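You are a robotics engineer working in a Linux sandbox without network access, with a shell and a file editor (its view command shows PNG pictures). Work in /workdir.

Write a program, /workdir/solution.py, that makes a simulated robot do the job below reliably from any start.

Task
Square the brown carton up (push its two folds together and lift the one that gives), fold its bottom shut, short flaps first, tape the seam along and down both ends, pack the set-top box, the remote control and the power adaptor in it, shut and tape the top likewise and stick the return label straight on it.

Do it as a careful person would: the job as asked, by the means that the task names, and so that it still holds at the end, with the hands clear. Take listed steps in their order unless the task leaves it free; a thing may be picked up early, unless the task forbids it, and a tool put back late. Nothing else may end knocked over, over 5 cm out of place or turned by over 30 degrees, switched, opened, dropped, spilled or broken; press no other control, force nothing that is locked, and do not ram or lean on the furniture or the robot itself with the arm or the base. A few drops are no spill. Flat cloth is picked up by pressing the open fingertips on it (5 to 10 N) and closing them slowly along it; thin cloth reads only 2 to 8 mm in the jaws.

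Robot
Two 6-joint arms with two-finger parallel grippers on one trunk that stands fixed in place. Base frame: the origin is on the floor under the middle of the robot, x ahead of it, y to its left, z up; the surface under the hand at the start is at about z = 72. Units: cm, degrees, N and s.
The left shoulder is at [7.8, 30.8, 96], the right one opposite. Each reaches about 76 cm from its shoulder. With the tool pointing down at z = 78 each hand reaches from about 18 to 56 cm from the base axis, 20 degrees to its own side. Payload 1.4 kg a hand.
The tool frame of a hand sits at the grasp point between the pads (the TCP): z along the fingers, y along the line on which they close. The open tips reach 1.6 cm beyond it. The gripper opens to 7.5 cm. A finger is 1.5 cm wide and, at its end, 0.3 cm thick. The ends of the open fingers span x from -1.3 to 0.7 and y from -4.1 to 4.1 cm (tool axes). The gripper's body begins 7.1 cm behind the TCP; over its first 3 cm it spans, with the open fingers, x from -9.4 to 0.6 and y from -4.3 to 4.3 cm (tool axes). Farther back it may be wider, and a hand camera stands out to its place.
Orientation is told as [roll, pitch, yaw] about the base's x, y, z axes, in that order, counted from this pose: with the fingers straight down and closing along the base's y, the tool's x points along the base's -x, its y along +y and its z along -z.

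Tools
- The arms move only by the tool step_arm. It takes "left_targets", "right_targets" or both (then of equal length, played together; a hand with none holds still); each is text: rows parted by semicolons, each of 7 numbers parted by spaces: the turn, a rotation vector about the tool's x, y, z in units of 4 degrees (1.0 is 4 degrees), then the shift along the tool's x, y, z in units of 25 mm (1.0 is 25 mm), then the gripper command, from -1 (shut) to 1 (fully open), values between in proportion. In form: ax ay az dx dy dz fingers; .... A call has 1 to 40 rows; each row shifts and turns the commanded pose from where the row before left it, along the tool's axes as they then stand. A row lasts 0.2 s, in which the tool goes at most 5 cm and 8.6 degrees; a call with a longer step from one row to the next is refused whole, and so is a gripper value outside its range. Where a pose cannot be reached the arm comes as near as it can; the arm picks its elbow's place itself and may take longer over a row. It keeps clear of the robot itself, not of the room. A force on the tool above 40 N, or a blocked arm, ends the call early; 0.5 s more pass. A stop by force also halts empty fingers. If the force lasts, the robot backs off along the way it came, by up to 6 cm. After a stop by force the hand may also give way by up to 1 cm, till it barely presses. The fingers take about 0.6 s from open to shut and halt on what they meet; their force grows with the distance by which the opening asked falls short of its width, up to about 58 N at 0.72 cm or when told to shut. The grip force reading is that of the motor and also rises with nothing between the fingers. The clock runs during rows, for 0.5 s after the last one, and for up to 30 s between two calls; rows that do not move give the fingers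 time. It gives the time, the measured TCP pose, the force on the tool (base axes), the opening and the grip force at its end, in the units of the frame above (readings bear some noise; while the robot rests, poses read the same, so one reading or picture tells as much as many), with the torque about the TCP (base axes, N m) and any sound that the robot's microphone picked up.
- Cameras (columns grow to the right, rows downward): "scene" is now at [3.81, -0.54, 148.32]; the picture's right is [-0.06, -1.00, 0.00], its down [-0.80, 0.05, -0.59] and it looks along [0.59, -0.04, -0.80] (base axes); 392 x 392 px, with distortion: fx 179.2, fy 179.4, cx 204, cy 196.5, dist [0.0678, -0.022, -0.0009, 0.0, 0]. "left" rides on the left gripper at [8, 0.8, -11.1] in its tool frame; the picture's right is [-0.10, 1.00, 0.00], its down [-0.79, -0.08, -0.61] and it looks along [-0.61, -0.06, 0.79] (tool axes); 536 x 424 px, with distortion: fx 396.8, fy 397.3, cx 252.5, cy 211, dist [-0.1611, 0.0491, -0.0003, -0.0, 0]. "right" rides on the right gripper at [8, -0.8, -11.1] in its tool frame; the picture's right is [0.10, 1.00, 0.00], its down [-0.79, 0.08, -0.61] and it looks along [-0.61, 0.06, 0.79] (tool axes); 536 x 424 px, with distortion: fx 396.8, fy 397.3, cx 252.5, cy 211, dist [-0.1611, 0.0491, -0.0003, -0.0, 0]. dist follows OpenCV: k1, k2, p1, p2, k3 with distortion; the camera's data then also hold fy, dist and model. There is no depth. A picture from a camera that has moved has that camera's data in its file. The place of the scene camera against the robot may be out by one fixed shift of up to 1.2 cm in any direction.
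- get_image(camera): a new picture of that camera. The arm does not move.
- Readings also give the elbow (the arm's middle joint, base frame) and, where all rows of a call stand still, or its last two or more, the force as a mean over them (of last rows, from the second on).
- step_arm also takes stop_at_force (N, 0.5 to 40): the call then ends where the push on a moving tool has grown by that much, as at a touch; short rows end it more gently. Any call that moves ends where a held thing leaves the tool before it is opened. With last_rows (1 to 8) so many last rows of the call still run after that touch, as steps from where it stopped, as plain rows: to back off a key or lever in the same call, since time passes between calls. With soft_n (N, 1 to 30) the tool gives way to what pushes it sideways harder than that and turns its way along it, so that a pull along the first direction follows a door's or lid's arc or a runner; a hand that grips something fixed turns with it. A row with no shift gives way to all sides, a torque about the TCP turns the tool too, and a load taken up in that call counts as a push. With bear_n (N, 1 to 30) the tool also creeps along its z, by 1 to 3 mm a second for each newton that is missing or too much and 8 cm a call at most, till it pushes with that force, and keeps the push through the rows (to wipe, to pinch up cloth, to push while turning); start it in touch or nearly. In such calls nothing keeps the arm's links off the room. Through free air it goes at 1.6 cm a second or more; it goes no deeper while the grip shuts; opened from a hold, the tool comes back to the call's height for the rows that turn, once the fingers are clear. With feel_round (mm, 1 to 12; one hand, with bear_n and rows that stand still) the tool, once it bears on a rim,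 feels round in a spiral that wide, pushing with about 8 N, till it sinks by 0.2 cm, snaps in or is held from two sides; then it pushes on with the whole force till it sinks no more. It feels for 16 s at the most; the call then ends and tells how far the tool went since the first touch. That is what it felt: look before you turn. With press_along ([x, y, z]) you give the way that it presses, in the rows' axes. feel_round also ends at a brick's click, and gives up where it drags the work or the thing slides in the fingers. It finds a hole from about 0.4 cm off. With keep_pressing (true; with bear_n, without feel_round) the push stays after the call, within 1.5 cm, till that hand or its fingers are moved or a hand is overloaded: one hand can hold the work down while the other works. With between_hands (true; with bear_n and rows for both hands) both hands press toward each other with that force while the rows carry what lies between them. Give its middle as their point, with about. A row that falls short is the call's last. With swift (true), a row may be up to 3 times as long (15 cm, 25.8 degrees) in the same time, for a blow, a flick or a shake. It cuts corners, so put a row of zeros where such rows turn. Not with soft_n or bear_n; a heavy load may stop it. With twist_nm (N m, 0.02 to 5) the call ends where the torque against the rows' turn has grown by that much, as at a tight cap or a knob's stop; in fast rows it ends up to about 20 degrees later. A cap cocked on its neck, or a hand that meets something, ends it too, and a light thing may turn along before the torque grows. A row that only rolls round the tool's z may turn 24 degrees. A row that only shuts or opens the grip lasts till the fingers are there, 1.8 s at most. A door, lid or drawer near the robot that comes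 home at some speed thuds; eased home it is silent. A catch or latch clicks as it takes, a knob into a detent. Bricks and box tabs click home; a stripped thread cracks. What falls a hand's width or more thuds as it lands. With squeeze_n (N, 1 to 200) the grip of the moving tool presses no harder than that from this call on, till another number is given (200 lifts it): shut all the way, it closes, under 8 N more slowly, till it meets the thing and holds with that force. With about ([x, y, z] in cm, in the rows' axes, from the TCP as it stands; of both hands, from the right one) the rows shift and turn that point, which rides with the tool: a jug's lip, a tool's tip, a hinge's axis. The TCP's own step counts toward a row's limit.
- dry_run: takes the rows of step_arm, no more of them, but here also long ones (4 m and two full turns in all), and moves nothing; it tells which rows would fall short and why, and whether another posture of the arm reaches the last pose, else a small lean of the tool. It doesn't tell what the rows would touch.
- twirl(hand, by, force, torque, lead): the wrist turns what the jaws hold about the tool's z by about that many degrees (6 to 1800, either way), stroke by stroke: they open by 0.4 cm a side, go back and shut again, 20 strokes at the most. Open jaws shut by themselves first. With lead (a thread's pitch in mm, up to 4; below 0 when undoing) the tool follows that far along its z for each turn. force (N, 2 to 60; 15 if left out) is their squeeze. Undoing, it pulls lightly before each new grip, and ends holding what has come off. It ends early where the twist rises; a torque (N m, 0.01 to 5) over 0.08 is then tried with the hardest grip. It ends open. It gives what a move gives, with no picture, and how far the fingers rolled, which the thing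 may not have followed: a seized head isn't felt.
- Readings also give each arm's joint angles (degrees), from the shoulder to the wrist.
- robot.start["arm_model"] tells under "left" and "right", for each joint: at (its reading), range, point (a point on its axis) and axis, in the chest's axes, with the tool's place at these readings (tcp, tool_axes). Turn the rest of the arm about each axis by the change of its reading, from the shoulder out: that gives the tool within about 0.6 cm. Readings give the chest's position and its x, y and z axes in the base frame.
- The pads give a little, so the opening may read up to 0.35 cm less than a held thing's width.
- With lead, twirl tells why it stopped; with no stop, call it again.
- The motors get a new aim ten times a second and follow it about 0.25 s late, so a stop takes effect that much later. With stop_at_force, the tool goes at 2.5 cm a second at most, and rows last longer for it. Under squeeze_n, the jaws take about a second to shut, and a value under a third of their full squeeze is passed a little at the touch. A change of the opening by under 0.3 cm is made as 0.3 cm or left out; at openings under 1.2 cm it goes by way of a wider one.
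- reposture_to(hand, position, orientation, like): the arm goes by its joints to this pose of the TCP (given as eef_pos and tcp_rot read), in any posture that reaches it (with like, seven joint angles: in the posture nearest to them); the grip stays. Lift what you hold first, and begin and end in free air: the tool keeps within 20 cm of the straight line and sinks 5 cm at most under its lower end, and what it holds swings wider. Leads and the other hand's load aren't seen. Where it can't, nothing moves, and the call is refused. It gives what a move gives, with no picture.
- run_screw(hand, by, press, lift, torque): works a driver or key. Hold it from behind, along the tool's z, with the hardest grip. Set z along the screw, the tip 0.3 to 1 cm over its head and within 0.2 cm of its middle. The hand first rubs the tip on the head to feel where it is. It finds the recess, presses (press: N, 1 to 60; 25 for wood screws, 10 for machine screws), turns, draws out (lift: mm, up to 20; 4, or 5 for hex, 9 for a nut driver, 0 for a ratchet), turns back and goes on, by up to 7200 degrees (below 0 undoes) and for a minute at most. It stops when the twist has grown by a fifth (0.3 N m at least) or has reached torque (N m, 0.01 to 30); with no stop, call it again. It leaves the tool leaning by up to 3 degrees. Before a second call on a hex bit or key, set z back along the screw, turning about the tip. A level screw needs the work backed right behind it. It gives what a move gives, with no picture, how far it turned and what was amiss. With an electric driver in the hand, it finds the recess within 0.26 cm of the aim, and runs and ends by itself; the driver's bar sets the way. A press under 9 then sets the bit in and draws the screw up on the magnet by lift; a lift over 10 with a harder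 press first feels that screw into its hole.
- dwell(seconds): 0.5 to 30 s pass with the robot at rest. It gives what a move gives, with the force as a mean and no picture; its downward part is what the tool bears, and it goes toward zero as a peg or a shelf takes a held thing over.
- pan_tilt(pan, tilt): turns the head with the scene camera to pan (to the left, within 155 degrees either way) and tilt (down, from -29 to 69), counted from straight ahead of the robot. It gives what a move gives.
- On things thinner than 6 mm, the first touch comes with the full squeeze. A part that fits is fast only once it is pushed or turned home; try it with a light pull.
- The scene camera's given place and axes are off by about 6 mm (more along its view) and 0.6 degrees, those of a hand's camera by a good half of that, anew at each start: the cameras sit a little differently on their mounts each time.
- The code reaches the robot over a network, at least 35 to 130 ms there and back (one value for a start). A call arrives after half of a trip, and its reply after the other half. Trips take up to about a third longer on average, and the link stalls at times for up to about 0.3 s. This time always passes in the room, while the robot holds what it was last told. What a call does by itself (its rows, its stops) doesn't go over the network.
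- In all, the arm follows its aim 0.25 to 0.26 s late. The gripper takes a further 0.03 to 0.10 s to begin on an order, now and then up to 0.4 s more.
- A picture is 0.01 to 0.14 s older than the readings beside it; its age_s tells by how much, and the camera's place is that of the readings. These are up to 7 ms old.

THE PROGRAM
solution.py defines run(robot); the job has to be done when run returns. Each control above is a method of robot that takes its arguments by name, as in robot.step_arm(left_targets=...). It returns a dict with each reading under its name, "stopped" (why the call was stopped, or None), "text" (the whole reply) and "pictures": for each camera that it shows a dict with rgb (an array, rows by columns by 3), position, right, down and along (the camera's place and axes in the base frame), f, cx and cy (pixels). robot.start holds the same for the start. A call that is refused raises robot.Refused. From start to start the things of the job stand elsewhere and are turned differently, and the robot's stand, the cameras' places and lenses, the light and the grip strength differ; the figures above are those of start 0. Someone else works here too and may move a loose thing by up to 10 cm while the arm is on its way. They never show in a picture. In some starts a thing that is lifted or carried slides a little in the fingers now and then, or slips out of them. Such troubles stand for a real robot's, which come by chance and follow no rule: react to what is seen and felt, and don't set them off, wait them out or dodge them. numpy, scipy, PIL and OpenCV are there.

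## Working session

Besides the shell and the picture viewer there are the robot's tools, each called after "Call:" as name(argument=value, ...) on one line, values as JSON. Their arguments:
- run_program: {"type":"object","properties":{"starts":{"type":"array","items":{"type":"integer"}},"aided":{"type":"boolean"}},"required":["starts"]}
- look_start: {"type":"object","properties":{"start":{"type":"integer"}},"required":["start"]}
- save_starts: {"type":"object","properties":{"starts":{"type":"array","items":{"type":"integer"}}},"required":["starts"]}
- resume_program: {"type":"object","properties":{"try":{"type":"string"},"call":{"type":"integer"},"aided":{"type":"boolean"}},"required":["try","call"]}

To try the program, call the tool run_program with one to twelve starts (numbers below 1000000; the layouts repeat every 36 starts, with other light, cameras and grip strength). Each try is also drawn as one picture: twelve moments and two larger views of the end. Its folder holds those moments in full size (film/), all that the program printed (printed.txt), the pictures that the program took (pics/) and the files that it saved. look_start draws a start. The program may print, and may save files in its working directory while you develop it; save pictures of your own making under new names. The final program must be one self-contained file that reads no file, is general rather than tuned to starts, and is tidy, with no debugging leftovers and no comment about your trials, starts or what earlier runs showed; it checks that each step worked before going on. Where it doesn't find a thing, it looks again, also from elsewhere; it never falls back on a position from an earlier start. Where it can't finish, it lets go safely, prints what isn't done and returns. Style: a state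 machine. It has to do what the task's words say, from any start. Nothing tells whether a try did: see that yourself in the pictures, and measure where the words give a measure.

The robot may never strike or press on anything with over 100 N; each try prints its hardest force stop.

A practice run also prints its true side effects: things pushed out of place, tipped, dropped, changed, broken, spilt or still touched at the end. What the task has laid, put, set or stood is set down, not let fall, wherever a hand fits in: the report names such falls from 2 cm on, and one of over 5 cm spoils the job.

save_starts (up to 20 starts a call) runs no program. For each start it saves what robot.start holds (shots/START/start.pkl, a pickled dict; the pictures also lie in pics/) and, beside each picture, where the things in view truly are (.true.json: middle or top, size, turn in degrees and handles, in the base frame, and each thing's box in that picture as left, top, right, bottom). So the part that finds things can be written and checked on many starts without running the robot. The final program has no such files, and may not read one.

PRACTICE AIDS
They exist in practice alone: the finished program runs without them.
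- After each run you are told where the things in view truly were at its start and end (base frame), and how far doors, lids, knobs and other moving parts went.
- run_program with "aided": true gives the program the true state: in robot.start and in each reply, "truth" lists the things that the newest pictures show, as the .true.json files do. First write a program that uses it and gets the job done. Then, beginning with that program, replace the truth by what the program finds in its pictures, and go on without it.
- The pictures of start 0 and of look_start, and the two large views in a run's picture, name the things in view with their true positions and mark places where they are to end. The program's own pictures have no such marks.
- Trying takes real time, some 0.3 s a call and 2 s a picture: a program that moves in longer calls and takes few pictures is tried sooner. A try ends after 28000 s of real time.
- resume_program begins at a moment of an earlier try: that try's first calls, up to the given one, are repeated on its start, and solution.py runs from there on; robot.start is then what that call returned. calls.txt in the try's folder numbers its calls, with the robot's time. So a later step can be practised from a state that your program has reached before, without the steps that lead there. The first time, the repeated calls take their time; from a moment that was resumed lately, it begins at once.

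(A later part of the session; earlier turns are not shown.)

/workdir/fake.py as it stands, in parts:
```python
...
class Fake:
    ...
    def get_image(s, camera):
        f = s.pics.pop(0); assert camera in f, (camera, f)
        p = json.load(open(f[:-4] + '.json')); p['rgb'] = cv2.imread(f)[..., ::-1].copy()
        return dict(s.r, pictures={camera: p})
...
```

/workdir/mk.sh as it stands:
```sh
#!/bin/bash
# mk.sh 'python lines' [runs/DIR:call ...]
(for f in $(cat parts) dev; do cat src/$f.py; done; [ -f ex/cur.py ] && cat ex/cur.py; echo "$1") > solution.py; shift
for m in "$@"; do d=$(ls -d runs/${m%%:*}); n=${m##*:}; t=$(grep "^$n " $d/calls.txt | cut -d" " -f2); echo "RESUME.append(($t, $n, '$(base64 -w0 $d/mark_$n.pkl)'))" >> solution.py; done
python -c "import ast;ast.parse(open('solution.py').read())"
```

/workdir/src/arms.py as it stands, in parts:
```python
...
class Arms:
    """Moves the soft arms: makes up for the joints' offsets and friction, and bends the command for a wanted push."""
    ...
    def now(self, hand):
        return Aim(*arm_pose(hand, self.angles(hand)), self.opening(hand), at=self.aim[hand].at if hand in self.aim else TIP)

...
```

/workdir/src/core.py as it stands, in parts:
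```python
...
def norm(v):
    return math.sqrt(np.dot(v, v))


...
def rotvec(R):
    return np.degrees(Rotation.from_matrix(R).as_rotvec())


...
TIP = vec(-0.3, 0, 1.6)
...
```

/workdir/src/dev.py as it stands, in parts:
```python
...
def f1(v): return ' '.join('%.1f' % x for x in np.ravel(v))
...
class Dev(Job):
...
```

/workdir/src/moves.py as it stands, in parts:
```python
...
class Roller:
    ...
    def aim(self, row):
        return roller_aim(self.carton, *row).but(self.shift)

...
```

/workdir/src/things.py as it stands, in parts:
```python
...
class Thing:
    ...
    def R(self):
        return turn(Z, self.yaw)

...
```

Call:
run_program(starts=[2,5,7,8,9,10], aided=true)

```text
start 2: the program ran to its end; ended at 722 s after 436 calls; force stops 0; side effects: rt carton back bottom is still touched; rt carton front bottom is still touched; rt gun is still touched; picture: runs/141_start2/film.png
truly, at the start (base frame, cm): set-top box middle [27.1, 12.0, 73.4], turned 79.0 degrees; brown carton inside top [35.9, -13.5, 79.8], turned -89.0 degrees; remote control middle [44.3, 14.0, 73.0], turned -1.0 degrees; power adaptor middle [38.8, 6.1, 73.5], turned -13.0 degrees; return label middle [58.0, 9.2, 79.5], turned -99.0 degrees; brown carton front bottom flap middle [31.4, -13.6, 72.2], turned to 0.0 degrees (shut 90.0, open 0.0); brown carton left bottom flap middle [31.8, -10.1, 72.8], turned to 0.0 degrees (shut 90.0, open 0.0); brown carton back bottom flap middle [31.7, -28.6, 73.1], turned to 0.0 degrees (shut 90.0, open 0.0); brown carton left wall middle [40.0, -9.9, 72.8], turned to 2.0 degrees (shut 90.0, open 0.0); brown carton back wall middle [40.3, -28.4, 73.1], turned to 178.0 degrees (shut 90.0, open 0.0);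 brown carton left top flap middle [48.3, -9.8, 72.8], turned to 0.0 degrees (shut 90.0, open 0.0); brown carton front top flap middle [48.7, -13.3, 72.2], turned to 0.0 degrees (shut 90.0, open 0.0); brown carton back top flap middle [48.9, -28.3, 73.1], turned to 0.0 degrees (shut 90.0, open 0.0); blue tape gun middle [44.7, -49.7, 74.9], turned 7.0 degrees
truly, at the end (base frame, cm): brown carton middle [40.4, -19.1, 84.4], turned -44.0 degrees; brown carton inside top [45.8, -13.6, 88.6], turned -44.0 degrees; blue tape gun middle [52.2, -37.4, 106.0], turned 78.0 degrees; brown carton front bottom flap middle [43.1, -16.4, 89.2], turned to 90.4 degrees (shut 90.0, open 0.0); brown carton back bottom flap middle [48.9, -11.2, 89.2], turned to 90.3 degrees (shut 90.0, open 0.0); brown carton back wall middle [51.5, -8.5, 84.4], turned to 92.5 degrees (shut 90.0, open 0.0); brown carton right wall middle [54.1, -21.5, 84.4], turned to 87.5 degrees (shut 90.0, open 0.0); carton leaflet middle [77.1, -31.5, 85.3], turned -92.0 degrees
truly, parts that move: brown carton front bottom flap turns from 90 (shut) to 0 (open) degrees: 0 at the start, -0.2 to 90.4 on the way, 90.4 at the end; brown carton left bottom flap turns from 90 (shut) to 0 (open) degrees: 0 at the start, 0 to 156.6 on the way, 95.1 at the end; brown carton back bottom flap turns from 90 (shut) to 0 (open) degrees: 0 at the start, 0 to 90.3 on the way, 90.3 at the end; brown carton left wall turns from 90 (shut) to 0 (open) degrees: 2 at the start, 2 to 135 on the way, 87.5 at the end; brown carton back wall turns from 90 (shut) to 0 (open) degrees: 178 at the start, 45 to 178 on the way, 92.5 at the end; brown carton left top flap turns from 90 (shut) to 0 (open) degrees: 0 at the start, 0 to 0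 on the way, -0 at the end; brown carton front top flap turns from 90 (shut) to 0 (open) degrees: 0 at the start, 0 to 2.7 on the way, 0.9 at the end; brown carton back top flap turns from 90 (shut) to 0 (open) degrees: 0 at the start, -0.6 to 0.7 on the way, 0.7 at the end
gauge -1.2 -1.0
40 stow_gun; 62 make_room: flat e[-1.3 -1.5 0.0] w2
74 make_room: flat e[0.0 0.1 -1.2] w2
76 square: T0 @40,-17,88 e[0.2 0.4 -0.1 0.0] w93/92 f-,0,0,0
98 tumble: T0 @43,-17,85 e[0.8 0.0 -4.6 -3.9] w85/94 f-,0,0,0
110 tumble: T1 @43,-17,91 e[0.5 0.1 0.0 1.9] w85/83 f-,0,0,0
111 fetch_gun; lag0.2>152 137 fold_short: T1 @43,-17,90 e[0.8 0.5 0.0 2.0] w89/90 f-,90,0,0
lag-0.2>90 163 fold_long: T1 @45,-15,138 e[-0.1 0.2 0.0 1.8] w87/90 f95,91,53,-
#268 right the arm would meet the other arm; short by; tape: the gun has met something
#273 snap; 202 tape: T1 @45,-15,134 e[0.9 0.2 0.0 -2.6] w87/90 f95,91,90,-
#326 snap; tape: the gun has met something
282 tape: T1 @45,-15,135 e[0.6 0.4 0.0 -2.2] w87/90 f95,-,90,-
#380 snap; tape: the gun has met something
337 tape: T1 @45,-15,135 e[0.4 0.2 0.0 -0.9] w88/90 f-,-,90,-
#435 snap; tape: the gun has met something
gave up
390 tape: T1 @45,-14,135 e[0.4 0.3 0.0 -1.4] w88/90 f95,-,90,90
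Not done: shut and tape its bottom

start 5: the program ran to its end; ended at 1467 s after 841 calls; force stops 0; side effects: none; picture: runs/141_start5/film.png
truly, at the start (base frame, cm): brown carton middle [50.8, -21.5, 72.2], turned -66.0 degrees; set-top box middle [37.9, 1.8, 73.4], turned -166.0 degrees; brown carton inside top [47.0, -23.1, 79.8], turned -66.0 degrees; remote control middle [47.2, 12.9, 73.0], turned -15.0 degrees; power adaptor middle [53.5, 0.8, 73.5], turned 9.0 degrees; return label middle [68.1, 0.4, 79.5], turned -61.0 degrees; brown carton left bottom flap middle [41.9, -21.5, 72.8], turned to 0.0 degrees (shut 90.0, open 0.0); brown carton front bottom flap middle [42.9, -24.9, 72.2], turned to 0.0 degrees (shut 90.0, open 0.0); brown carton left wall middle [49.4, -18.2, 72.8], turned to 2.0 degrees (shut 90.0, open 0.0); brown carton back bottom flap middle [48.9, -38.7, 73.1], turned to 0.0 degrees (shut 90.0, open 0.0); brown carton back wall middle [56.8, -35.2, 73.1], turned to 178.0 degrees (shut 90.0, open 0.0); brown carton left top flap middle [57.0, -15.0, 72.8], turned to 0.0 degrees (shut 90.0, open 0.0); brown carton front top flap middle [58.7, -18.0, 72.2], turned to 0.0 degrees (shut 90.0, open 0.0); brown carton back top flap middle [64.7, -31.8, 73.1], turned to 0.0 degrees (shut 90.0, open 0.0)
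truly, at the end (base frame, cm): return label middle [42.6, -18.9, 82.0], turned -142.0 degrees; brown carton back wall middle [38.4, -20.3, 77.0], turned to 88.0 degrees (shut 90.0, open 0.0); brown carton back top flap middle [41.4, -17.9, 81.8], turned to 90.0 degrees (shut 90.0, open 0.0); blue tape gun middle [56.2, -55.3, 74.9], turned 4.0 degrees; brown carton front top flap middle [47.8, -13.6, 81.8], turned to 90.1 degrees (shut 90.0, open 0.0); brown carton left top flap middle [39.9, -10.0, 81.3], turned to 91.4 degrees (shut 90.0, open 0.0)
truly, parts that move: brown carton left bottom flap turns from 90 (shut) to 0 (open) degrees: 0 at the start, 0 to 153.3 on the way, 89.7 at the end; brown carton front bottom flap turns from 90 (shut) to 0 (open) degrees: 0 at the start, -0.3 to 90.4 on the way, 90 at the end; brown carton left wall turns from 90 (shut) to 0 (open) degrees: 2 at the start, 2 to 135 on the way, 92 at the end; brown carton back bottom flap turns from 90 (shut) to 0 (open) degrees: 0 at the start, -0.4 to 90.4 on the way, 90 at the end; brown carton back wall turns from 90 (shut) to 0 (open) degrees: 178 at the start, 45 to 178 on the way, 88 at the end; brown carton left top flap turns from 90 (shut) to 0 (open) degrees: 0 at the start, 0 to 150.8 on the way, 91.4 at the end; brown carton front top flap turns from 90 (shut) to 0 (open) degrees: 0 at the start, -0.2 to 90.4 on the way, 90.1 at the end; brown carton back top flap turns from 90 (shut) to 0 (open) degrees: 0 at the start, -0.2 to 90.4 on the way, 90 at the end
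gauge -2.2 -1.7
40 stow_gun; 63 make_room: flat e[-1.9 0.1 -6.0] w2
75 make_room: flat e[0.2 0.2 -1.2] w2
77 square: T0 @46,-21,93 e[0.5 0.3 -0.1 -1.2] w93/95 f-,0,0,0
101 tumble: T0 @41,-17,85 e[0.8 0.3 -4.6 0.1] w92/96 f-,0,0,0
115 tumble: T1 @41,-17,85 e[1.0 0.6 0.0 0.0] w92/92 f-,0,0,0
116 fetch_gun; lag0.0>152 139 fold_short: T1 @41,-17,85 e[1.3 0.8 0.0 1.5] w92/90 f93,91,0,-0
lag-0.4>90 165 fold_long: T1 @43,-17,133 e[0.1 0.6 0.0 0.8] w87/90 f93,91,53,53
#281 right the arm would meet the other arm; short by; #282 snap; tape: the gun has met something
202 tape: T1 @45,-17,126 e[0.8 0.8 0.0 -3.4] w92/90 f93,91,90,90
tape: the tape gun has been moved
293 tape: T1 @45,-17,131 e[0.4 0.2 0.0 0.8] w92/90 f93,91,90,90
#308 right joint 6 at its end (1 is at the shoulder);; #380 snap; 304 tape: T1 @45,-17,128 e[0.0 1.4 0.0 -2.6] w92/90 f93,-,90,90
383 check_tape: T1 @46,-18,132 e[0.4 0.2 0.0 1.4] w92/90 f93,-,90,90
393 tumble: T1 @45,-17,85 e[0.2 0.5 4.7 -0.4] w92/90 f-,90,90,-
411 tumble: T2 @45,-17,85 e[0.8 0.7 2.8 -3.3] w92/90 f-,-0,1,0
428 tumble: T3 @45,-17,87 e[1.0 0.5 0.2 -1.6] w92/90 f-,-0,1,0
430 pack: T3 @45,-17,87 e[2.1 0.6 0.2 -0.8] w92/90 f-0,-0,0,0 set[-0.7 -3.9 2.1 1]
484 pack: T3 @44,-17,87 e[1.0 0.5 0.2 -0.6] w92/90 f-0,-0,0,0 set[-0.7 -3.4 2.1 3] rem[-2.3 3.4 1.7 2]
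516 pack: T3 @44,-17,86 e[1.1 0.4 0.2 -1.8] w92/90 f-0,-0,0,-0 set[-0.6 -3.4 2.1 4] rem[-2.2 3.4 1.7 3] pow[0.2 -1.9 5.0 -89]
582 pack: T3 @44,-17,86 e[1.0 0.4 0.2 -1.8] w92/90 f-,-0,0,-0 set[-0.6 -3.4 2.1 4] rem[-2.2 3.4 1.7 3] pow[0.2 -1.9 5.0 -89]
lag-0.2>152 583 fold_short: T3 @44,-17,85 e[0.6 0.3 0.2 -2.6] w92/90 f-,92,0,0
lag-0.1>90 610 fold_long: T3 @44,-16,141 e[-0.1 0.6 0.2 0.7] w92/90 f92,92,-,53
#732 snap, rip; #733 snap; 646 tape: T3 @44,-15,128 e[-0.0 1.7 0.2 -4.2] w92/90 f92,92,90,90
736 check_tape: T3 @45,-16,132 e[0.4 0.2 0.2 -0.0] w92/90 f-,92,-,90
STOP 761 row 5 (left hand): the arm was blocked
peel: an arm was stopped
745 peel; 764 peel; 783 stick; 800 press: L[-1.2 -3.5 5.0] y-0 t0
817 return_gun; The carton is packed, taped and labelled.

start 7: the program ran to its end; ended at 313 s after 169 calls; force stops 0; side effects: none; picture: runs/141_start7/film.png
truly, at the start (base frame, cm): brown carton middle [48.5, -9.6, 72.2], turned -100.0 degrees; set-top box middle [45.8, 9.5, 73.4], turned 164.0 degrees; brown carton inside top [44.4, -8.9, 79.8], turned -100.0 degrees; remote control middle [60.8, 17.8, 73.0], turned 33.0 degrees; power adaptor middle [64.4, 5.8, 73.5], turned 103.0 degrees; return label middle [73.9, 13.3, 79.5], turned -89.0 degrees; brown carton front bottom flap middle [40.0, -8.2, 72.2], turned to 0.0 degrees (shut 90.0, open 0.0); brown carton back bottom flap middle [37.5, -22.9, 73.1], turned to 0.0 degrees (shut 90.0, open 0.0); brown carton left bottom flap middle [41.0, -4.8, 72.8], turned to 0.0 degrees (shut 90.0, open 0.0); brown carton back wall middle [46.0, -24.4, 73.1], turned to 178.0 degrees (shut 90.0, open 0.0); brown carton left wall middle [49.1, -6.2, 72.8], turned to 2.0 degrees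 (shut 90.0, open 0.0); brown carton front top flap middle [57.0, -11.1, 72.2], turned to 0.0 degrees (shut 90.0, open 0.0); brown carton back top flap middle [54.5, -25.9, 73.1], turned to 0.0 degrees (shut 90.0, open 0.0); brown carton left top flap middle [57.2, -7.6, 72.8], turned to 0.0 degrees (shut 90.0, open 0.0); blue tape gun middle [58.7, -42.3, 74.9], turned 8.0 degrees
truly, at the end (base frame, cm): set-top box middle [46.2, 10.4, 73.4], turned 172.0 degrees; power adaptor middle [64.4, 5.8, 73.5], turned 103.0 degrees
truly, parts that move: brown carton front bottom flap turns from 90 (shut) to 0 (open) degrees: 0 at the start, 0 to 0.1 on the way, 0.1 at the end; brown carton back bottom flap turns from 90 (shut) to 0 (open) degrees: 0 at the start, 0 to 0 on the way, 0 at the end; brown carton left bottom flap turns from 90 (shut) to 0 (open) degrees: 0 at the start, 0 to 0 on the way, 0 at the end; brown carton back wall turns from 90 (shut) to 0 (open) degrees: 178 at the start, 45 to 178 on the way, 106.2 at the end; brown carton left wall turns from 90 (shut) to 0 (open) degrees: 2 at the start, 2 to 135 on the way, 73.8 at the end; brown carton front top flap turns from 90 (shut) to 0 (open) degrees: 0 at the start, -1.1 to 1 on the way, 0.9 at the end; brown carton back top flap turns from 90 (shut) to 0 (open) degrees: 0 at the start, 0 to 1.4 on the way, 1.3 at the end; brown carton left top flap turns from 90 (shut) to 0 (open) degrees: 0 at the start, 0 to 1.3 on the way, 1.3 at the end
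gauge 1.2 -1.0
40 stow_gun; 64 make_room: flat e[-0.6 -1.8 4.0] w2
76 make_room: flat e[-0.0 -0.0 -0.7] w2
square: a finger has slipped off its fold
78 square: flat e[0.2 2.8 -3.7] w2
96 square: T0 @51,-14,87 e[0.2 0.1 -0.1 -0.3] w93/94 f-,-0,-,0
125 tumble: ?
tumble: the carton is not between the fingers
#155 thud, thud; 140 tumble: ?
tumble: the carton is out of reach
157 tumble: ?
tumble: the left hand finds no place to look from
gave up
165 tumble: ?
Not done: shut and tape its bottom

start 8: the program ran to its end; ended at 1349 s after 764 calls; force stops 0; side effects: none; picture: runs/141_start8/film.png
truly, at the start (base frame, cm): set-top box middle [31.4, 1.3, 73.4], turned -86.0 degrees; brown carton inside top [35.2, -21.5, 79.8], turned -94.0 degrees; remote control middle [48.5, 10.9, 73.0], turned 14.0 degrees; power adaptor middle [45.9, -3.7, 73.5], turned -127.0 degrees; return label middle [58.6, -1.3, 79.5], turned -113.0 degrees; brown carton front bottom flap middle [30.8, -21.2, 72.2], turned to 0.0 degrees (shut 90.0, open 0.0); brown carton left bottom flap middle [31.4, -17.7, 72.8], turned to 0.0 degrees (shut 90.0, open 0.0); brown carton back bottom flap middle [29.9, -36.2, 73.1], turned to 0.0 degrees (shut 90.0, open 0.0); brown carton left wall middle [39.6, -18.2, 72.8], turned to 2.0 degrees (shut 90.0, open 0.0); brown carton back wall middle [38.5, -36.7, 73.1], turned to 178.0 degrees (shut 90.0, open 0.0); brown carton left top flap middle [47.9, -18.7, 72.8], turned to 0.0 degrees (shut 90.0, open 0.0); brown carton front top flap middle [48.0, -22.3, 72.2], turned to 0.0 degrees (shut 90.0, open 0.0); brown carton back top flap middle [47.1, -37.2, 73.1], turned to 0.0 degrees (shut 90.0, open 0.0)
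truly, at the end (base frame, cm): brown carton middle [50.2, -9.8, 77.0], turned -42.0 degrees; return label middle [42.5, -18.2, 82.0], turned -130.0 degrees; blue tape gun middle [51.4, -55.7, 74.9], turned 23.0 degrees; brown carton back wall middle [39.5, -20.8, 77.0], turned to 87.8 degrees (shut 90.0, open 0.0); brown carton back top flap middle [42.0, -18.0, 81.8], turned to 90.2 degrees (shut 90.0, open 0.0)
truly, parts that move: brown carton front bottom flap turns from 90 (shut) to 0 (open) degrees: 0 at the start, 0 to 90.4 on the way, 90 at the end; brown carton left bottom flap turns from 90 (shut) to 0 (open) degrees: 0 at the start, 0 to 154.9 on the way, 89.7 at the end; brown carton back bottom flap turns from 90 (shut) to 0 (open) degrees: 0 at the start, 0 to 90.3 on the way, 90 at the end; brown carton left wall turns from 90 (shut) to 0 (open) degrees: 2 at the start, 2 to 135 on the way, 92.2 at the end; brown carton back wall turns from 90 (shut) to 0 (open) degrees: 178 at the start, 45 to 178 on the way, 87.8 at the end; brown carton left top flap turns from 90 (shut) to 0 (open) degrees: 0 at the start, 0 to 150.7 on the way, 91.5 at the end; brown carton front top flap turns from 90 (shut) to 0 (open) degrees: 0 at the start, -2.8 to 90.4 on the way, 90.1 at the end; brown carton back top flap turns from 90 (shut) to 0 (open) degrees: 0 at the start, -1 to 90.4 on the way, 90.2 at the end
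gauge 0.5 -0.3
40 stow_gun; 67 make_room: flat e[-1.5 -1.0 4.0] w2
79 make_room: flat e[-0.0 -0.1 0.1] w2
81 square: T0 @40,-23,83 e[-0.0 -0.0 -0.1 0.8] w93/94 f-0,0,0,0
108 tumble: T0 @39,-21,85 e[-0.3 0.4 -4.6 0.8] w90/94 f-0,0,0,0
121 tumble: T1 @39,-21,87 e[0.2 -0.1 0.0 2.6] w90/88 f-0,0,0,0
122 fetch_gun; lag-0.1>152 151 fold_short: T1 @39,-21,87 e[0.3 0.8 0.0 5.4] w91/90 f94,89,1,0
lag-0.2>90 175 fold_long: T1 @40,-21,128 e[-0.5 0.3 0.0 2.3] w88/90 f94,89,53,53
#305 snap; 214 tape: T1 @44,-21,127 e[0.4 1.1 0.0 -2.4] w92/90 f94,90,90,90
308 check_tape: T1 @43,-22,132 e[-0.2 -0.1 0.0 2.7] w92/90 f94,90,90,90
317 tumble: T1 @45,-21,95 e[-0.5 0.5 4.7 -0.1] w92/90 f-,-,90,-
346 tumble: T2 @39,-21,85 e[-1.3 0.3 2.8 -2.7] w92/90 f-,-0,0,1
361 tumble: T3 @40,-21,87 e[0.1 0.1 0.2 -0.5] w92/90 f-,-0,0,1
363 pack: T3 @40,-21,89 e[0.2 0.1 0.2 0.1] w92/90 f0,-0,-1,1 set[0.3 -2.4 2.1 -4]
pack: the remote control has been moved
393 pack: T3 @40,-21,88 e[0.2 -0.0 0.2 -1.2] w92/90 f-,-0,-1,1 set[0.4 -2.4 2.1 -3]
410 pack: T3 @41,-21,88 e[0.2 0.0 0.2 0.1] w92/90 f0,-0,-1,1 set[0.4 -3.2 2.1 -2] rem[1.0 3.5 1.7 -0]
468 pack: T3 @41,-21,89 e[0.3 0.2 0.2 0.6] w92/90 f0,-0,-1,1 set[0.2 -3.3 2.1 -3] rem[0.8 3.4 1.7 -1] pow[0.4 -3.4 5.0 -90]
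537 pack: T3 @41,-21,89 e[0.2 0.2 0.2 0.6] w92/90 f-,-0,-1,1 set[0.2 -3.3 2.1 -3] rem[0.8 3.4 1.7 -1] pow[0.4 -3.4 5.0 -90]
lag-0.2>152 538 fold_short: T3 @40,-21,89 e[-0.0 0.2 0.2 1.0] w92/90 f92,94,-1,1
lag-0.3>90 561 fold_long: T3 @45,-15,140 e[-0.6 0.3 0.2 2.4] w92/90 f-,94,-,53
#633 snap, rip; #673 snap; 598 tape: T3 @45,-15,140 e[-0.6 0.9 0.2 2.0] w92/90 f92,94,90,90
676 check_tape: T3 @45,-16,140 e[-0.3 -0.1 0.2 2.0] w92/90 f-,94,-,90
686 peel; 699 stick; 719 press: L[-0.2 -3.7 5.0] y2 t0
736 return_gun; The carton is packed, taped and labelled.

start 9: the program ran to its end; ended at 902 s after 483 calls; force stops 0; side effects: none; picture: runs/141_start9/film.png
truly, at the start (base frame, cm): set-top box middle [32.6, 0.6, 73.4], turned -174.0 degrees; brown carton inside top [33.0, -16.5, 79.8], turned -93.0 degrees; remote control middle [51.5, 3.6, 73.0], turned 1.0 degrees; power adaptor middle [56.7, -8.9, 73.5], turned -148.0 degrees; return label middle [62.5, 3.6, 79.5], turned -91.0 degrees; brown carton back wall middle [36.3, -31.7, 73.1], turned to 178.0 degrees (shut 90.0, open 0.0); brown carton back top flap middle [44.9, -32.2, 73.1], turned to 0.0 degrees (shut 90.0, open 0.0); brown carton back bottom flap middle [27.7, -31.2, 73.1], turned to 0.0 degrees (shut 90.0, open 0.0); brown carton front top flap middle [45.8, -17.2, 72.2], turned to 0.0 degrees (shut 90.0, open 0.0); brown carton left wall middle [37.4, -13.2, 72.8], turned to 2.0 degrees (shut 90.0, open 0.0); brown carton front bottom flap middle [28.5, -16.3, 72.2], turned to 0.0 degrees (shut 90.0, open 0.0); brown carton left top flap middle [45.6, -13.7, 72.8], turned to 0.0 degrees (shut 90.0, open 0.0); brown carton left bottom flap middle [29.1, -12.8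, 72.8], turned to 0.0 degrees (shut 90.0, open 0.0); blue tape gun middle [50.4, -52.5, 74.9], turned 23.0 degrees; carton leaflet middle [81.0, -29.5, 85.3], turned -86.0 degrees
truly, at the end (base frame, cm): brown carton middle [50.1, -16.8, 77.0], turned -92.0 degrees; remote control middle [46.7, -15.5, 73.7], turned 89.0 degrees; power adaptor middle [56.7, -8.9, 73.5], turned -148.0 degrees; return label middle [62.5, 3.6, 79.5], turned -91.0 degrees; blue tape gun middle [48.7, -65.7, 74.9], turned 16.0 degrees
truly, parts that move: brown carton back wall turns from 90 (shut) to 0 (open) degrees: 178 at the start, 45 to 178 on the way, 87.9 at the end; brown carton back top flap turns from 90 (shut) to 0 (open) degrees: 0 at the start, -0.2 to 1.3 on the way, 1.1 at the end; brown carton back bottom flap turns from 90 (shut) to 0 (open) degrees: 0 at the start, 0 to 90.5 on the way, 89.8 at the end; brown carton front top flap turns from 90 (shut) to 0 (open) degrees: 0 at the start, -3.3 to 3.5 on the way, -1.1 at the end; brown carton left wall turns from 90 (shut) to 0 (open) degrees: 2 at the start, 2 to 135 on the way, 92.1 at the end; brown carton front bottom flap turns from 90 (shut) to 0 (open) degrees: 0 at the start, 0 to 90.6 on the way, 90.2 at the end; brown carton left top flap turns from 90 (shut) to 0 (open) degrees: 0 at the start, 0 to 0 on the way, -0 at the end; brown carton left bottom flap turns from 90 (shut) to 0 (open) degrees: 0 at the start, 0 to 158 on the way, 89.9 at the end
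gauge -1.9 -1.1
40 stow_gun; 61 make_room: flat e[-0.9 -1.5 2.0] w2
72 make_room: flat e[-0.0 -0.0 -0.9] w2
74 square: T0 @39,-26,86 e[0.2 0.2 -0.1 -0.7] w93/94 f0,-0,0,0
100 tumble: T0 @41,-17,85 e[0.7 0.5 -4.6 -2.7] w88/95 f-,-0,0,0
117 tumble: T1 @41,-17,89 e[0.3 0.2 0.0 1.3] w88/86 f-,-0,0,0
118 fetch_gun; lag-0.0>152 142 fold_short: T1 @41,-17,88 e[1.0 0.8 0.0 1.0] w88/90 f96,91,1,0
lag-0.3>90 167 fold_long: T1 @42,-17,136 e[-0.3 0.3 0.0 1.8] w87/90 f96,91,53,53
#289 snap; 205 tape: T1 @43,-19,126 e[0.6 1.1 0.0 -3.1] w92/90 f96,91,90,90
292 check_tape: T1 @43,-20,131 e[0.2 -0.1 0.0 1.8] w92/90 f96,91,90,90
302 tumble: T1 @45,-15,95 e[0.1 0.1 4.7 -1.3] w92/90 f-,-,-,-
333 tumble: T2 @41,-17,85 e[0.4 0.4 2.8 -2.7] w92/90 f-,-0,1,1
350 tumble: T3 @41,-17,87 e[0.5 0.3 0.2 -0.7] w92/90 f-,-0,1,1
352 pack: T3 @41,-17,87 e[0.5 0.3 0.2 -0.2] w92/90 f-0,-0,-1,1 set[-0.1 -2.6 2.1 1]
406 pack: T3 @41,-17,87 e[0.8 0.2 0.2 -0.3] w92/90 f-0,-0,-1,1 set[0.0 -3.4 2.2 3] rem[0.6 3.5 1.7 2]
pack: the power adaptor is out of reach
457 pack: T3 @41,-17,87 e[0.4 0.3 0.2 -0.5] w92/90 f-,-0,-1,1 set[-0.0 -3.0 2.2 3] rem[0.6 3.8 1.7 2]
pack: the power adaptor is out of reach
464 pack: T3 @41,-17,87 e[0.4 0.4 0.2 -0.5] w92/90 f-,-0,-1,1 set[-0.1 -3.1 2.2 3] rem[0.6 3.8 1.7 2]
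pack: the power adaptor is out of reach
471 pack: T3 @41,-17,87 e[0.4 0.4 0.2 -0.6] w92/90 f-,-0,-1,1 set[-0.0 -3.1 2.2 3] rem[0.6 3.8 1.7 2]
pack: the power adaptor is out of reach
gave up
478 pack: T3 @41,-17,87 e[0.4 0.3 0.2 -0.6] w92/90 f-,-0,-1,1 set[-0.0 -3.0 2.2 3] rem[0.6 3.9 1.7 2]
Not done: pack the power adaptor

start 10: the program ran to its end; ended at 270 s after 166 calls; force stops 0; side effects: none; picture: runs/141_start10/film.png
truly, at the start (base frame, cm): brown carton middle [48.2, -8.1, 72.2], turned -96.0 degrees; set-top box middle [36.4, 12.4, 73.4], turned -87.0 degrees; brown carton inside top [44.0, -7.7, 79.8], turned -96.0 degrees; remote control middle [48.0, 18.3, 73.0], turned -9.0 degrees; power adaptor middle [47.3, 10.8, 73.5], turned -167.0 degrees; return label middle [66.5, 14.2, 79.5], turned -108.0 degrees; brown carton back bottom flap middle [38.1, -22.1, 73.1], turned to 0.0 degrees (shut 90.0, open 0.0); brown carton back wall middle [46.7, -23.0, 73.1], turned to 178.0 degrees (shut 90.0, open 0.0); brown carton front bottom flap middle [39.6, -7.2, 72.2], turned to 0.0 degrees (shut 90.0, open 0.0); brown carton left bottom flap middle [40.4, -3.8, 72.8], turned to 0.0 degrees (shut 90.0, open 0.0); brown carton left wall middle [48.6, -4.6, 72.8], turned to 2.0 degrees (shut 90.0, open 0.0); brown carton back top flap middle [55.3, -23.9, 73.1], turned to 0.0 degrees (shut 90.0, open 0.0); brown carton front top flap middle [56.8, -9.0, 72.2], turned to 0.0 degrees (shut 90.0, open 0.0); brown carton left top flap middle [56.8, -5.4, 72.8], turned to 0.0 degrees (shut 90.0, open 0.0); blue tape gun middle [51.0, -45.2, 74.9], turned 25.0 degrees
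truly, at the end (base frame, cm): brown carton middle [48.2, -8.1, 72.2], turned -96.0 degrees; set-top box middle [36.4, 12.4, 73.4], turned -87.0 degrees; brown carton inside top [44.0, -7.7, 79.8], turned -96.0 degrees; remote control middle [48.0, 18.3, 73.0], turned -9.0 degrees; power adaptor middle [47.3, 10.8, 73.5], turned -167.0 degrees; blue tape gun middle [51.0, -45.2, 74.9], turned 25.0 degrees; brown carton right bottom flap middle [38.2, -25.7, 72.4], turned to -0.0 degrees (shut 90.0, open 0.0); brown carton back bottom flap middle [38.1, -22.1, 73.1], turned to 0.0 degrees (shut 90.0, open 0.0); brown carton right wall middle [46.4, -26.5, 72.4], turned to 2.0 degrees (shut 90.0, open 0.0); brown carton back wall middle [46.7, -23.0, 73.1], turned to 178.0 degrees (shut 90.0, open 0.0); brown carton right top flap middle [54.6, -27.3, 72.4], turned to -0.0 degrees (shut 90.0, open 0.0)
truly, parts that move: brown carton back bottom flap turns from 90 (shut) to 0 (open) degrees: 0 at the start, 0 to 0 on the way, 0 at the end; brown carton back wall turns from 90 (shut) to 0 (open) degrees: 178 at the start, 178 to 178 on the way, 178 at the end; brown carton front bottom flap turns from 90 (shut) to 0 (open) degrees: 0 at the start, 0 to 0 on the way, 0 at the end; brown carton left bottom flap turns from 90 (shut) to 0 (open) degrees: 0 at the start, 0 to 0 on the way, 0 at the end; brown carton left wall turns from 90 (shut) to 0 (open) degrees: 2 at the start, 2 to 2 on the way, 2 at the end; brown carton back top flap turns from 90 (shut) to 0 (open) degrees: 0 at the start, 0 to 0 on the way, 0 at the end; brown carton front top flap turns from 90 (shut) to 0 (open) degrees: 0 at the start, 0 to 0 on the way, 0 at the end; brown carton left top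 flap turns from 90 (shut) to 0 (open) degrees: 0 at the start, 0 to 0 on the way, 0 at the end
survey: the cameras do not agree
gauge -0.5 0.0
survey: the cameras do not agree
gauge -0.5 0.0
survey: the cameras do not agree
gauge -0.5 -0.0
survey: the cameras do not agree
gave up
gauge -0.5 0.0
Not done: square the carton up
```

```bash
cd /workdir && cat > ex/roll.py <<'EOF'
_play = Arms.play
def play(a, steps, *x, **k):
    r = _play(a, steps, *x, **k)
    j = JOB[0] if JOB else None
    if j and j.name == 'tape' and 'right' in j.held and norm(a.aim['right'].at - TIP) > 5:
        c = j.carton; M = np.array([c.along, c.away, Z]); h = a.now('right'); w = steps.get('right', [h])[-1]
        if 'right' in steps and (h.point - c.centre) @ c.along > FROM:
            e = M @ rotvec(h.R @ w.R.T); d = M @ (w.point - h.point)
            print('%.1f %.1f %.1f d%.1f,%.1f r%.0f' % (*(M @ (h.point - c.centre))[[0, 2, 1]], d[0], d[1], norm(e)), end=' | ')
            if 'reach' in a.reply['text'] and not hasattr(j, 'shot'): j.shot = [a.robot.get_image(camera=x) for x in ('scene', 'left', 'right')]
        elif 'left' in steps and len(steps['left']) > 1 and norm(a.aim['left'].push) > 5:
            L = a.now('left'); print('\nL[%s] z[%s] x[%s] q%s' % (f1(M @ (L.tip - c.rim)), f1(M @ L.R[:, 2]), f1(M @ L.R[:, 0]), a.reply['left_joint angles']), end=' ')
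    return r
Arms.play = play
JOB = []; FROM = 5
_step = Dev.step
def step(s, st): JOB[:] = [s]; return _step(s, st)
Dev.step = step
EOF
cp ex/roll.py ex/cur.py; ./mk.sh "STOP_AT=['check_tape']" 141_start2:202
```

```text
(no output)
```

Call:
resume_program(try="141_start2", call=202, aided=true)

```text
start 2: the program ran to its end; ended at 447 s after 72 calls; force stops 0; side effects: rt carton back bottom is still touched; rt gun is still touched; picture: runs/142_start2/film.png
truly, at the start (base frame, cm): set-top box middle [27.1, 12.0, 73.4], turned 79.0 degrees; brown carton inside top [35.9, -13.5, 79.8], turned -89.0 degrees; remote control middle [44.3, 14.0, 73.0], turned -1.0 degrees; power adaptor middle [38.8, 6.1, 73.5], turned -13.0 degrees; return label middle [58.0, 9.2, 79.5], turned -99.0 degrees; brown carton front bottom flap middle [31.4, -13.6, 72.2], turned to 0.0 degrees (shut 90.0, open 0.0); brown carton left bottom flap middle [31.8, -10.1, 72.8], turned to 0.0 degrees (shut 90.0, open 0.0); brown carton back bottom flap middle [31.7, -28.6, 73.1], turned to 0.0 degrees (shut 90.0, open 0.0); brown carton left wall middle [40.0, -9.9, 72.8], turned to 2.0 degrees (shut 90.0, open 0.0); brown carton back wall middle [40.3, -28.4, 73.1], turned to 178.0 degrees (shut 90.0, open 0.0); brown carton left top flap middle [48.3, -9.8, 72.8], turned to 0.0 degrees (shut 90.0, open 0.0); brown carton front top flap middle [48.7, -13.3, 72.2], turned to 0.0 degrees (shut 90.0, open 0.0); brown carton back top flap middle [48.9, -28.3, 73.1], turned to 0.0 degrees (shut 90.0, open 0.0); blue tape gun middle [44.7, -49.7, 74.9], turned 7.0 degrees
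truly, at the end (base frame, cm): brown carton inside top [45.5, -14.2, 88.6], turned -44.0 degrees; brown carton back bottom flap middle [48.7, -11.8, 89.2], turned to 90.3 degrees (shut 90.0, open 0.0); brown carton back wall middle [51.4, -9.1, 84.4], turned to 92.6 degrees (shut 90.0, open 0.0); blue tape gun middle [32.7, -1.3, 103.2], turned -48.0 degrees; brown carton left bottom flap middle [40.4, -9.3, 88.5], turned to 95.1 degrees (shut 90.0, open 0.0); brown carton front bottom flap middle [42.8, -16.9, 89.2], turned to 90.4 degrees (shut 90.0, open 0.0); brown carton back top flap middle [51.4, -9.1, 75.8], turned to -0.3 degrees (shut 90.0, open 0.0); brown carton right wall middle [53.8, -22.2, 84.4], turned to 87.4 degrees (shut 90.0, open 0.0); carton leaflet middle [77.1, -31.5, 85.3], turned -92.0 degrees
truly, parts that move: brown carton front bottom flap turns from 90 (shut) to 0 (open) degrees: 0 at the start, -0.2 to 90.4 on the way, 90.4 at the end; brown carton left bottom flap turns from 90 (shut) to 0 (open) degrees: 0 at the start, 0 to 156.6 on the way, 95.1 at the end; brown carton back bottom flap turns from 90 (shut) to 0 (open) degrees: 0 at the start, 0 to 90.3 on the way, 90.3 at the end; brown carton left wall turns from 90 (shut) to 0 (open) degrees: 2 at the start, 2 to 135 on the way, 87.4 at the end; brown carton back wall turns from 90 (shut) to 0 (open) degrees: 178 at the start, 45 to 178 on the way, 92.6 at the end; brown carton left top flap turns from 90 (shut) to 0 (open) degrees: 0 at the start, 0 to 0 on the way, -0 at the end; brown carton front top flap turns from 90 (shut) to 0 (open) degrees: 0 at the start, 0 to 2.4 on the way, 2.4 at the end; brown carton back top flap turns from 90 (shut) to 0 (open) degrees: 0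 at the start, -0.6 to 0.7 on the way, -0.3 at the end

L[7.6 -0.0 -0.1] z[-0.6 0.0 -0.8] x[0.8 -0.1 -0.6] q[50.0, 29.7, 0.0, 88.9, 22.9, 96.5, 6.3] 
L[2.4 6.6 -0.2] z[-0.5 -0.4 -0.8] x[0.9 -0.1 -0.5] q[32.8, 57.5, 0.0, 41.7, 52.9, 60.4, -6.6] 5.8 6.2 -0.2 d1.4,0.8 r3 | 6.5 6.2 -0.3 d1.2,0.9 r2 | 7.0 6.1 -0.0 d1.2,1.0 r2 | 7.4 6.1 -0.1 d1.3,1.1 r2 | 8.0 6.1 -0.2 d1.2,1.3 r2 | 8.4 6.1 -0.2 d1.3,1.6 r3 | 9.3 6.2 -0.0 d1.4,1.6 r3 | 10.2 6.2 -0.7 d2.1,2.3 r4 | #269 right the arm would meet the other arm; short by; 10.2 6.2 -0.7 d3.6,2.9 r4 | #273 right the arm would meet the other arm; short by; 10.2 6.2 -0.7 d2.0,-12.0 r0 | tape: the gun has met something
gave up
202 tape: T1 @45,-15,134 e[0.8 0.5 0.0 -1.9] w87/90 f95,-,90,90
Not done: shut and tape its bottom
```

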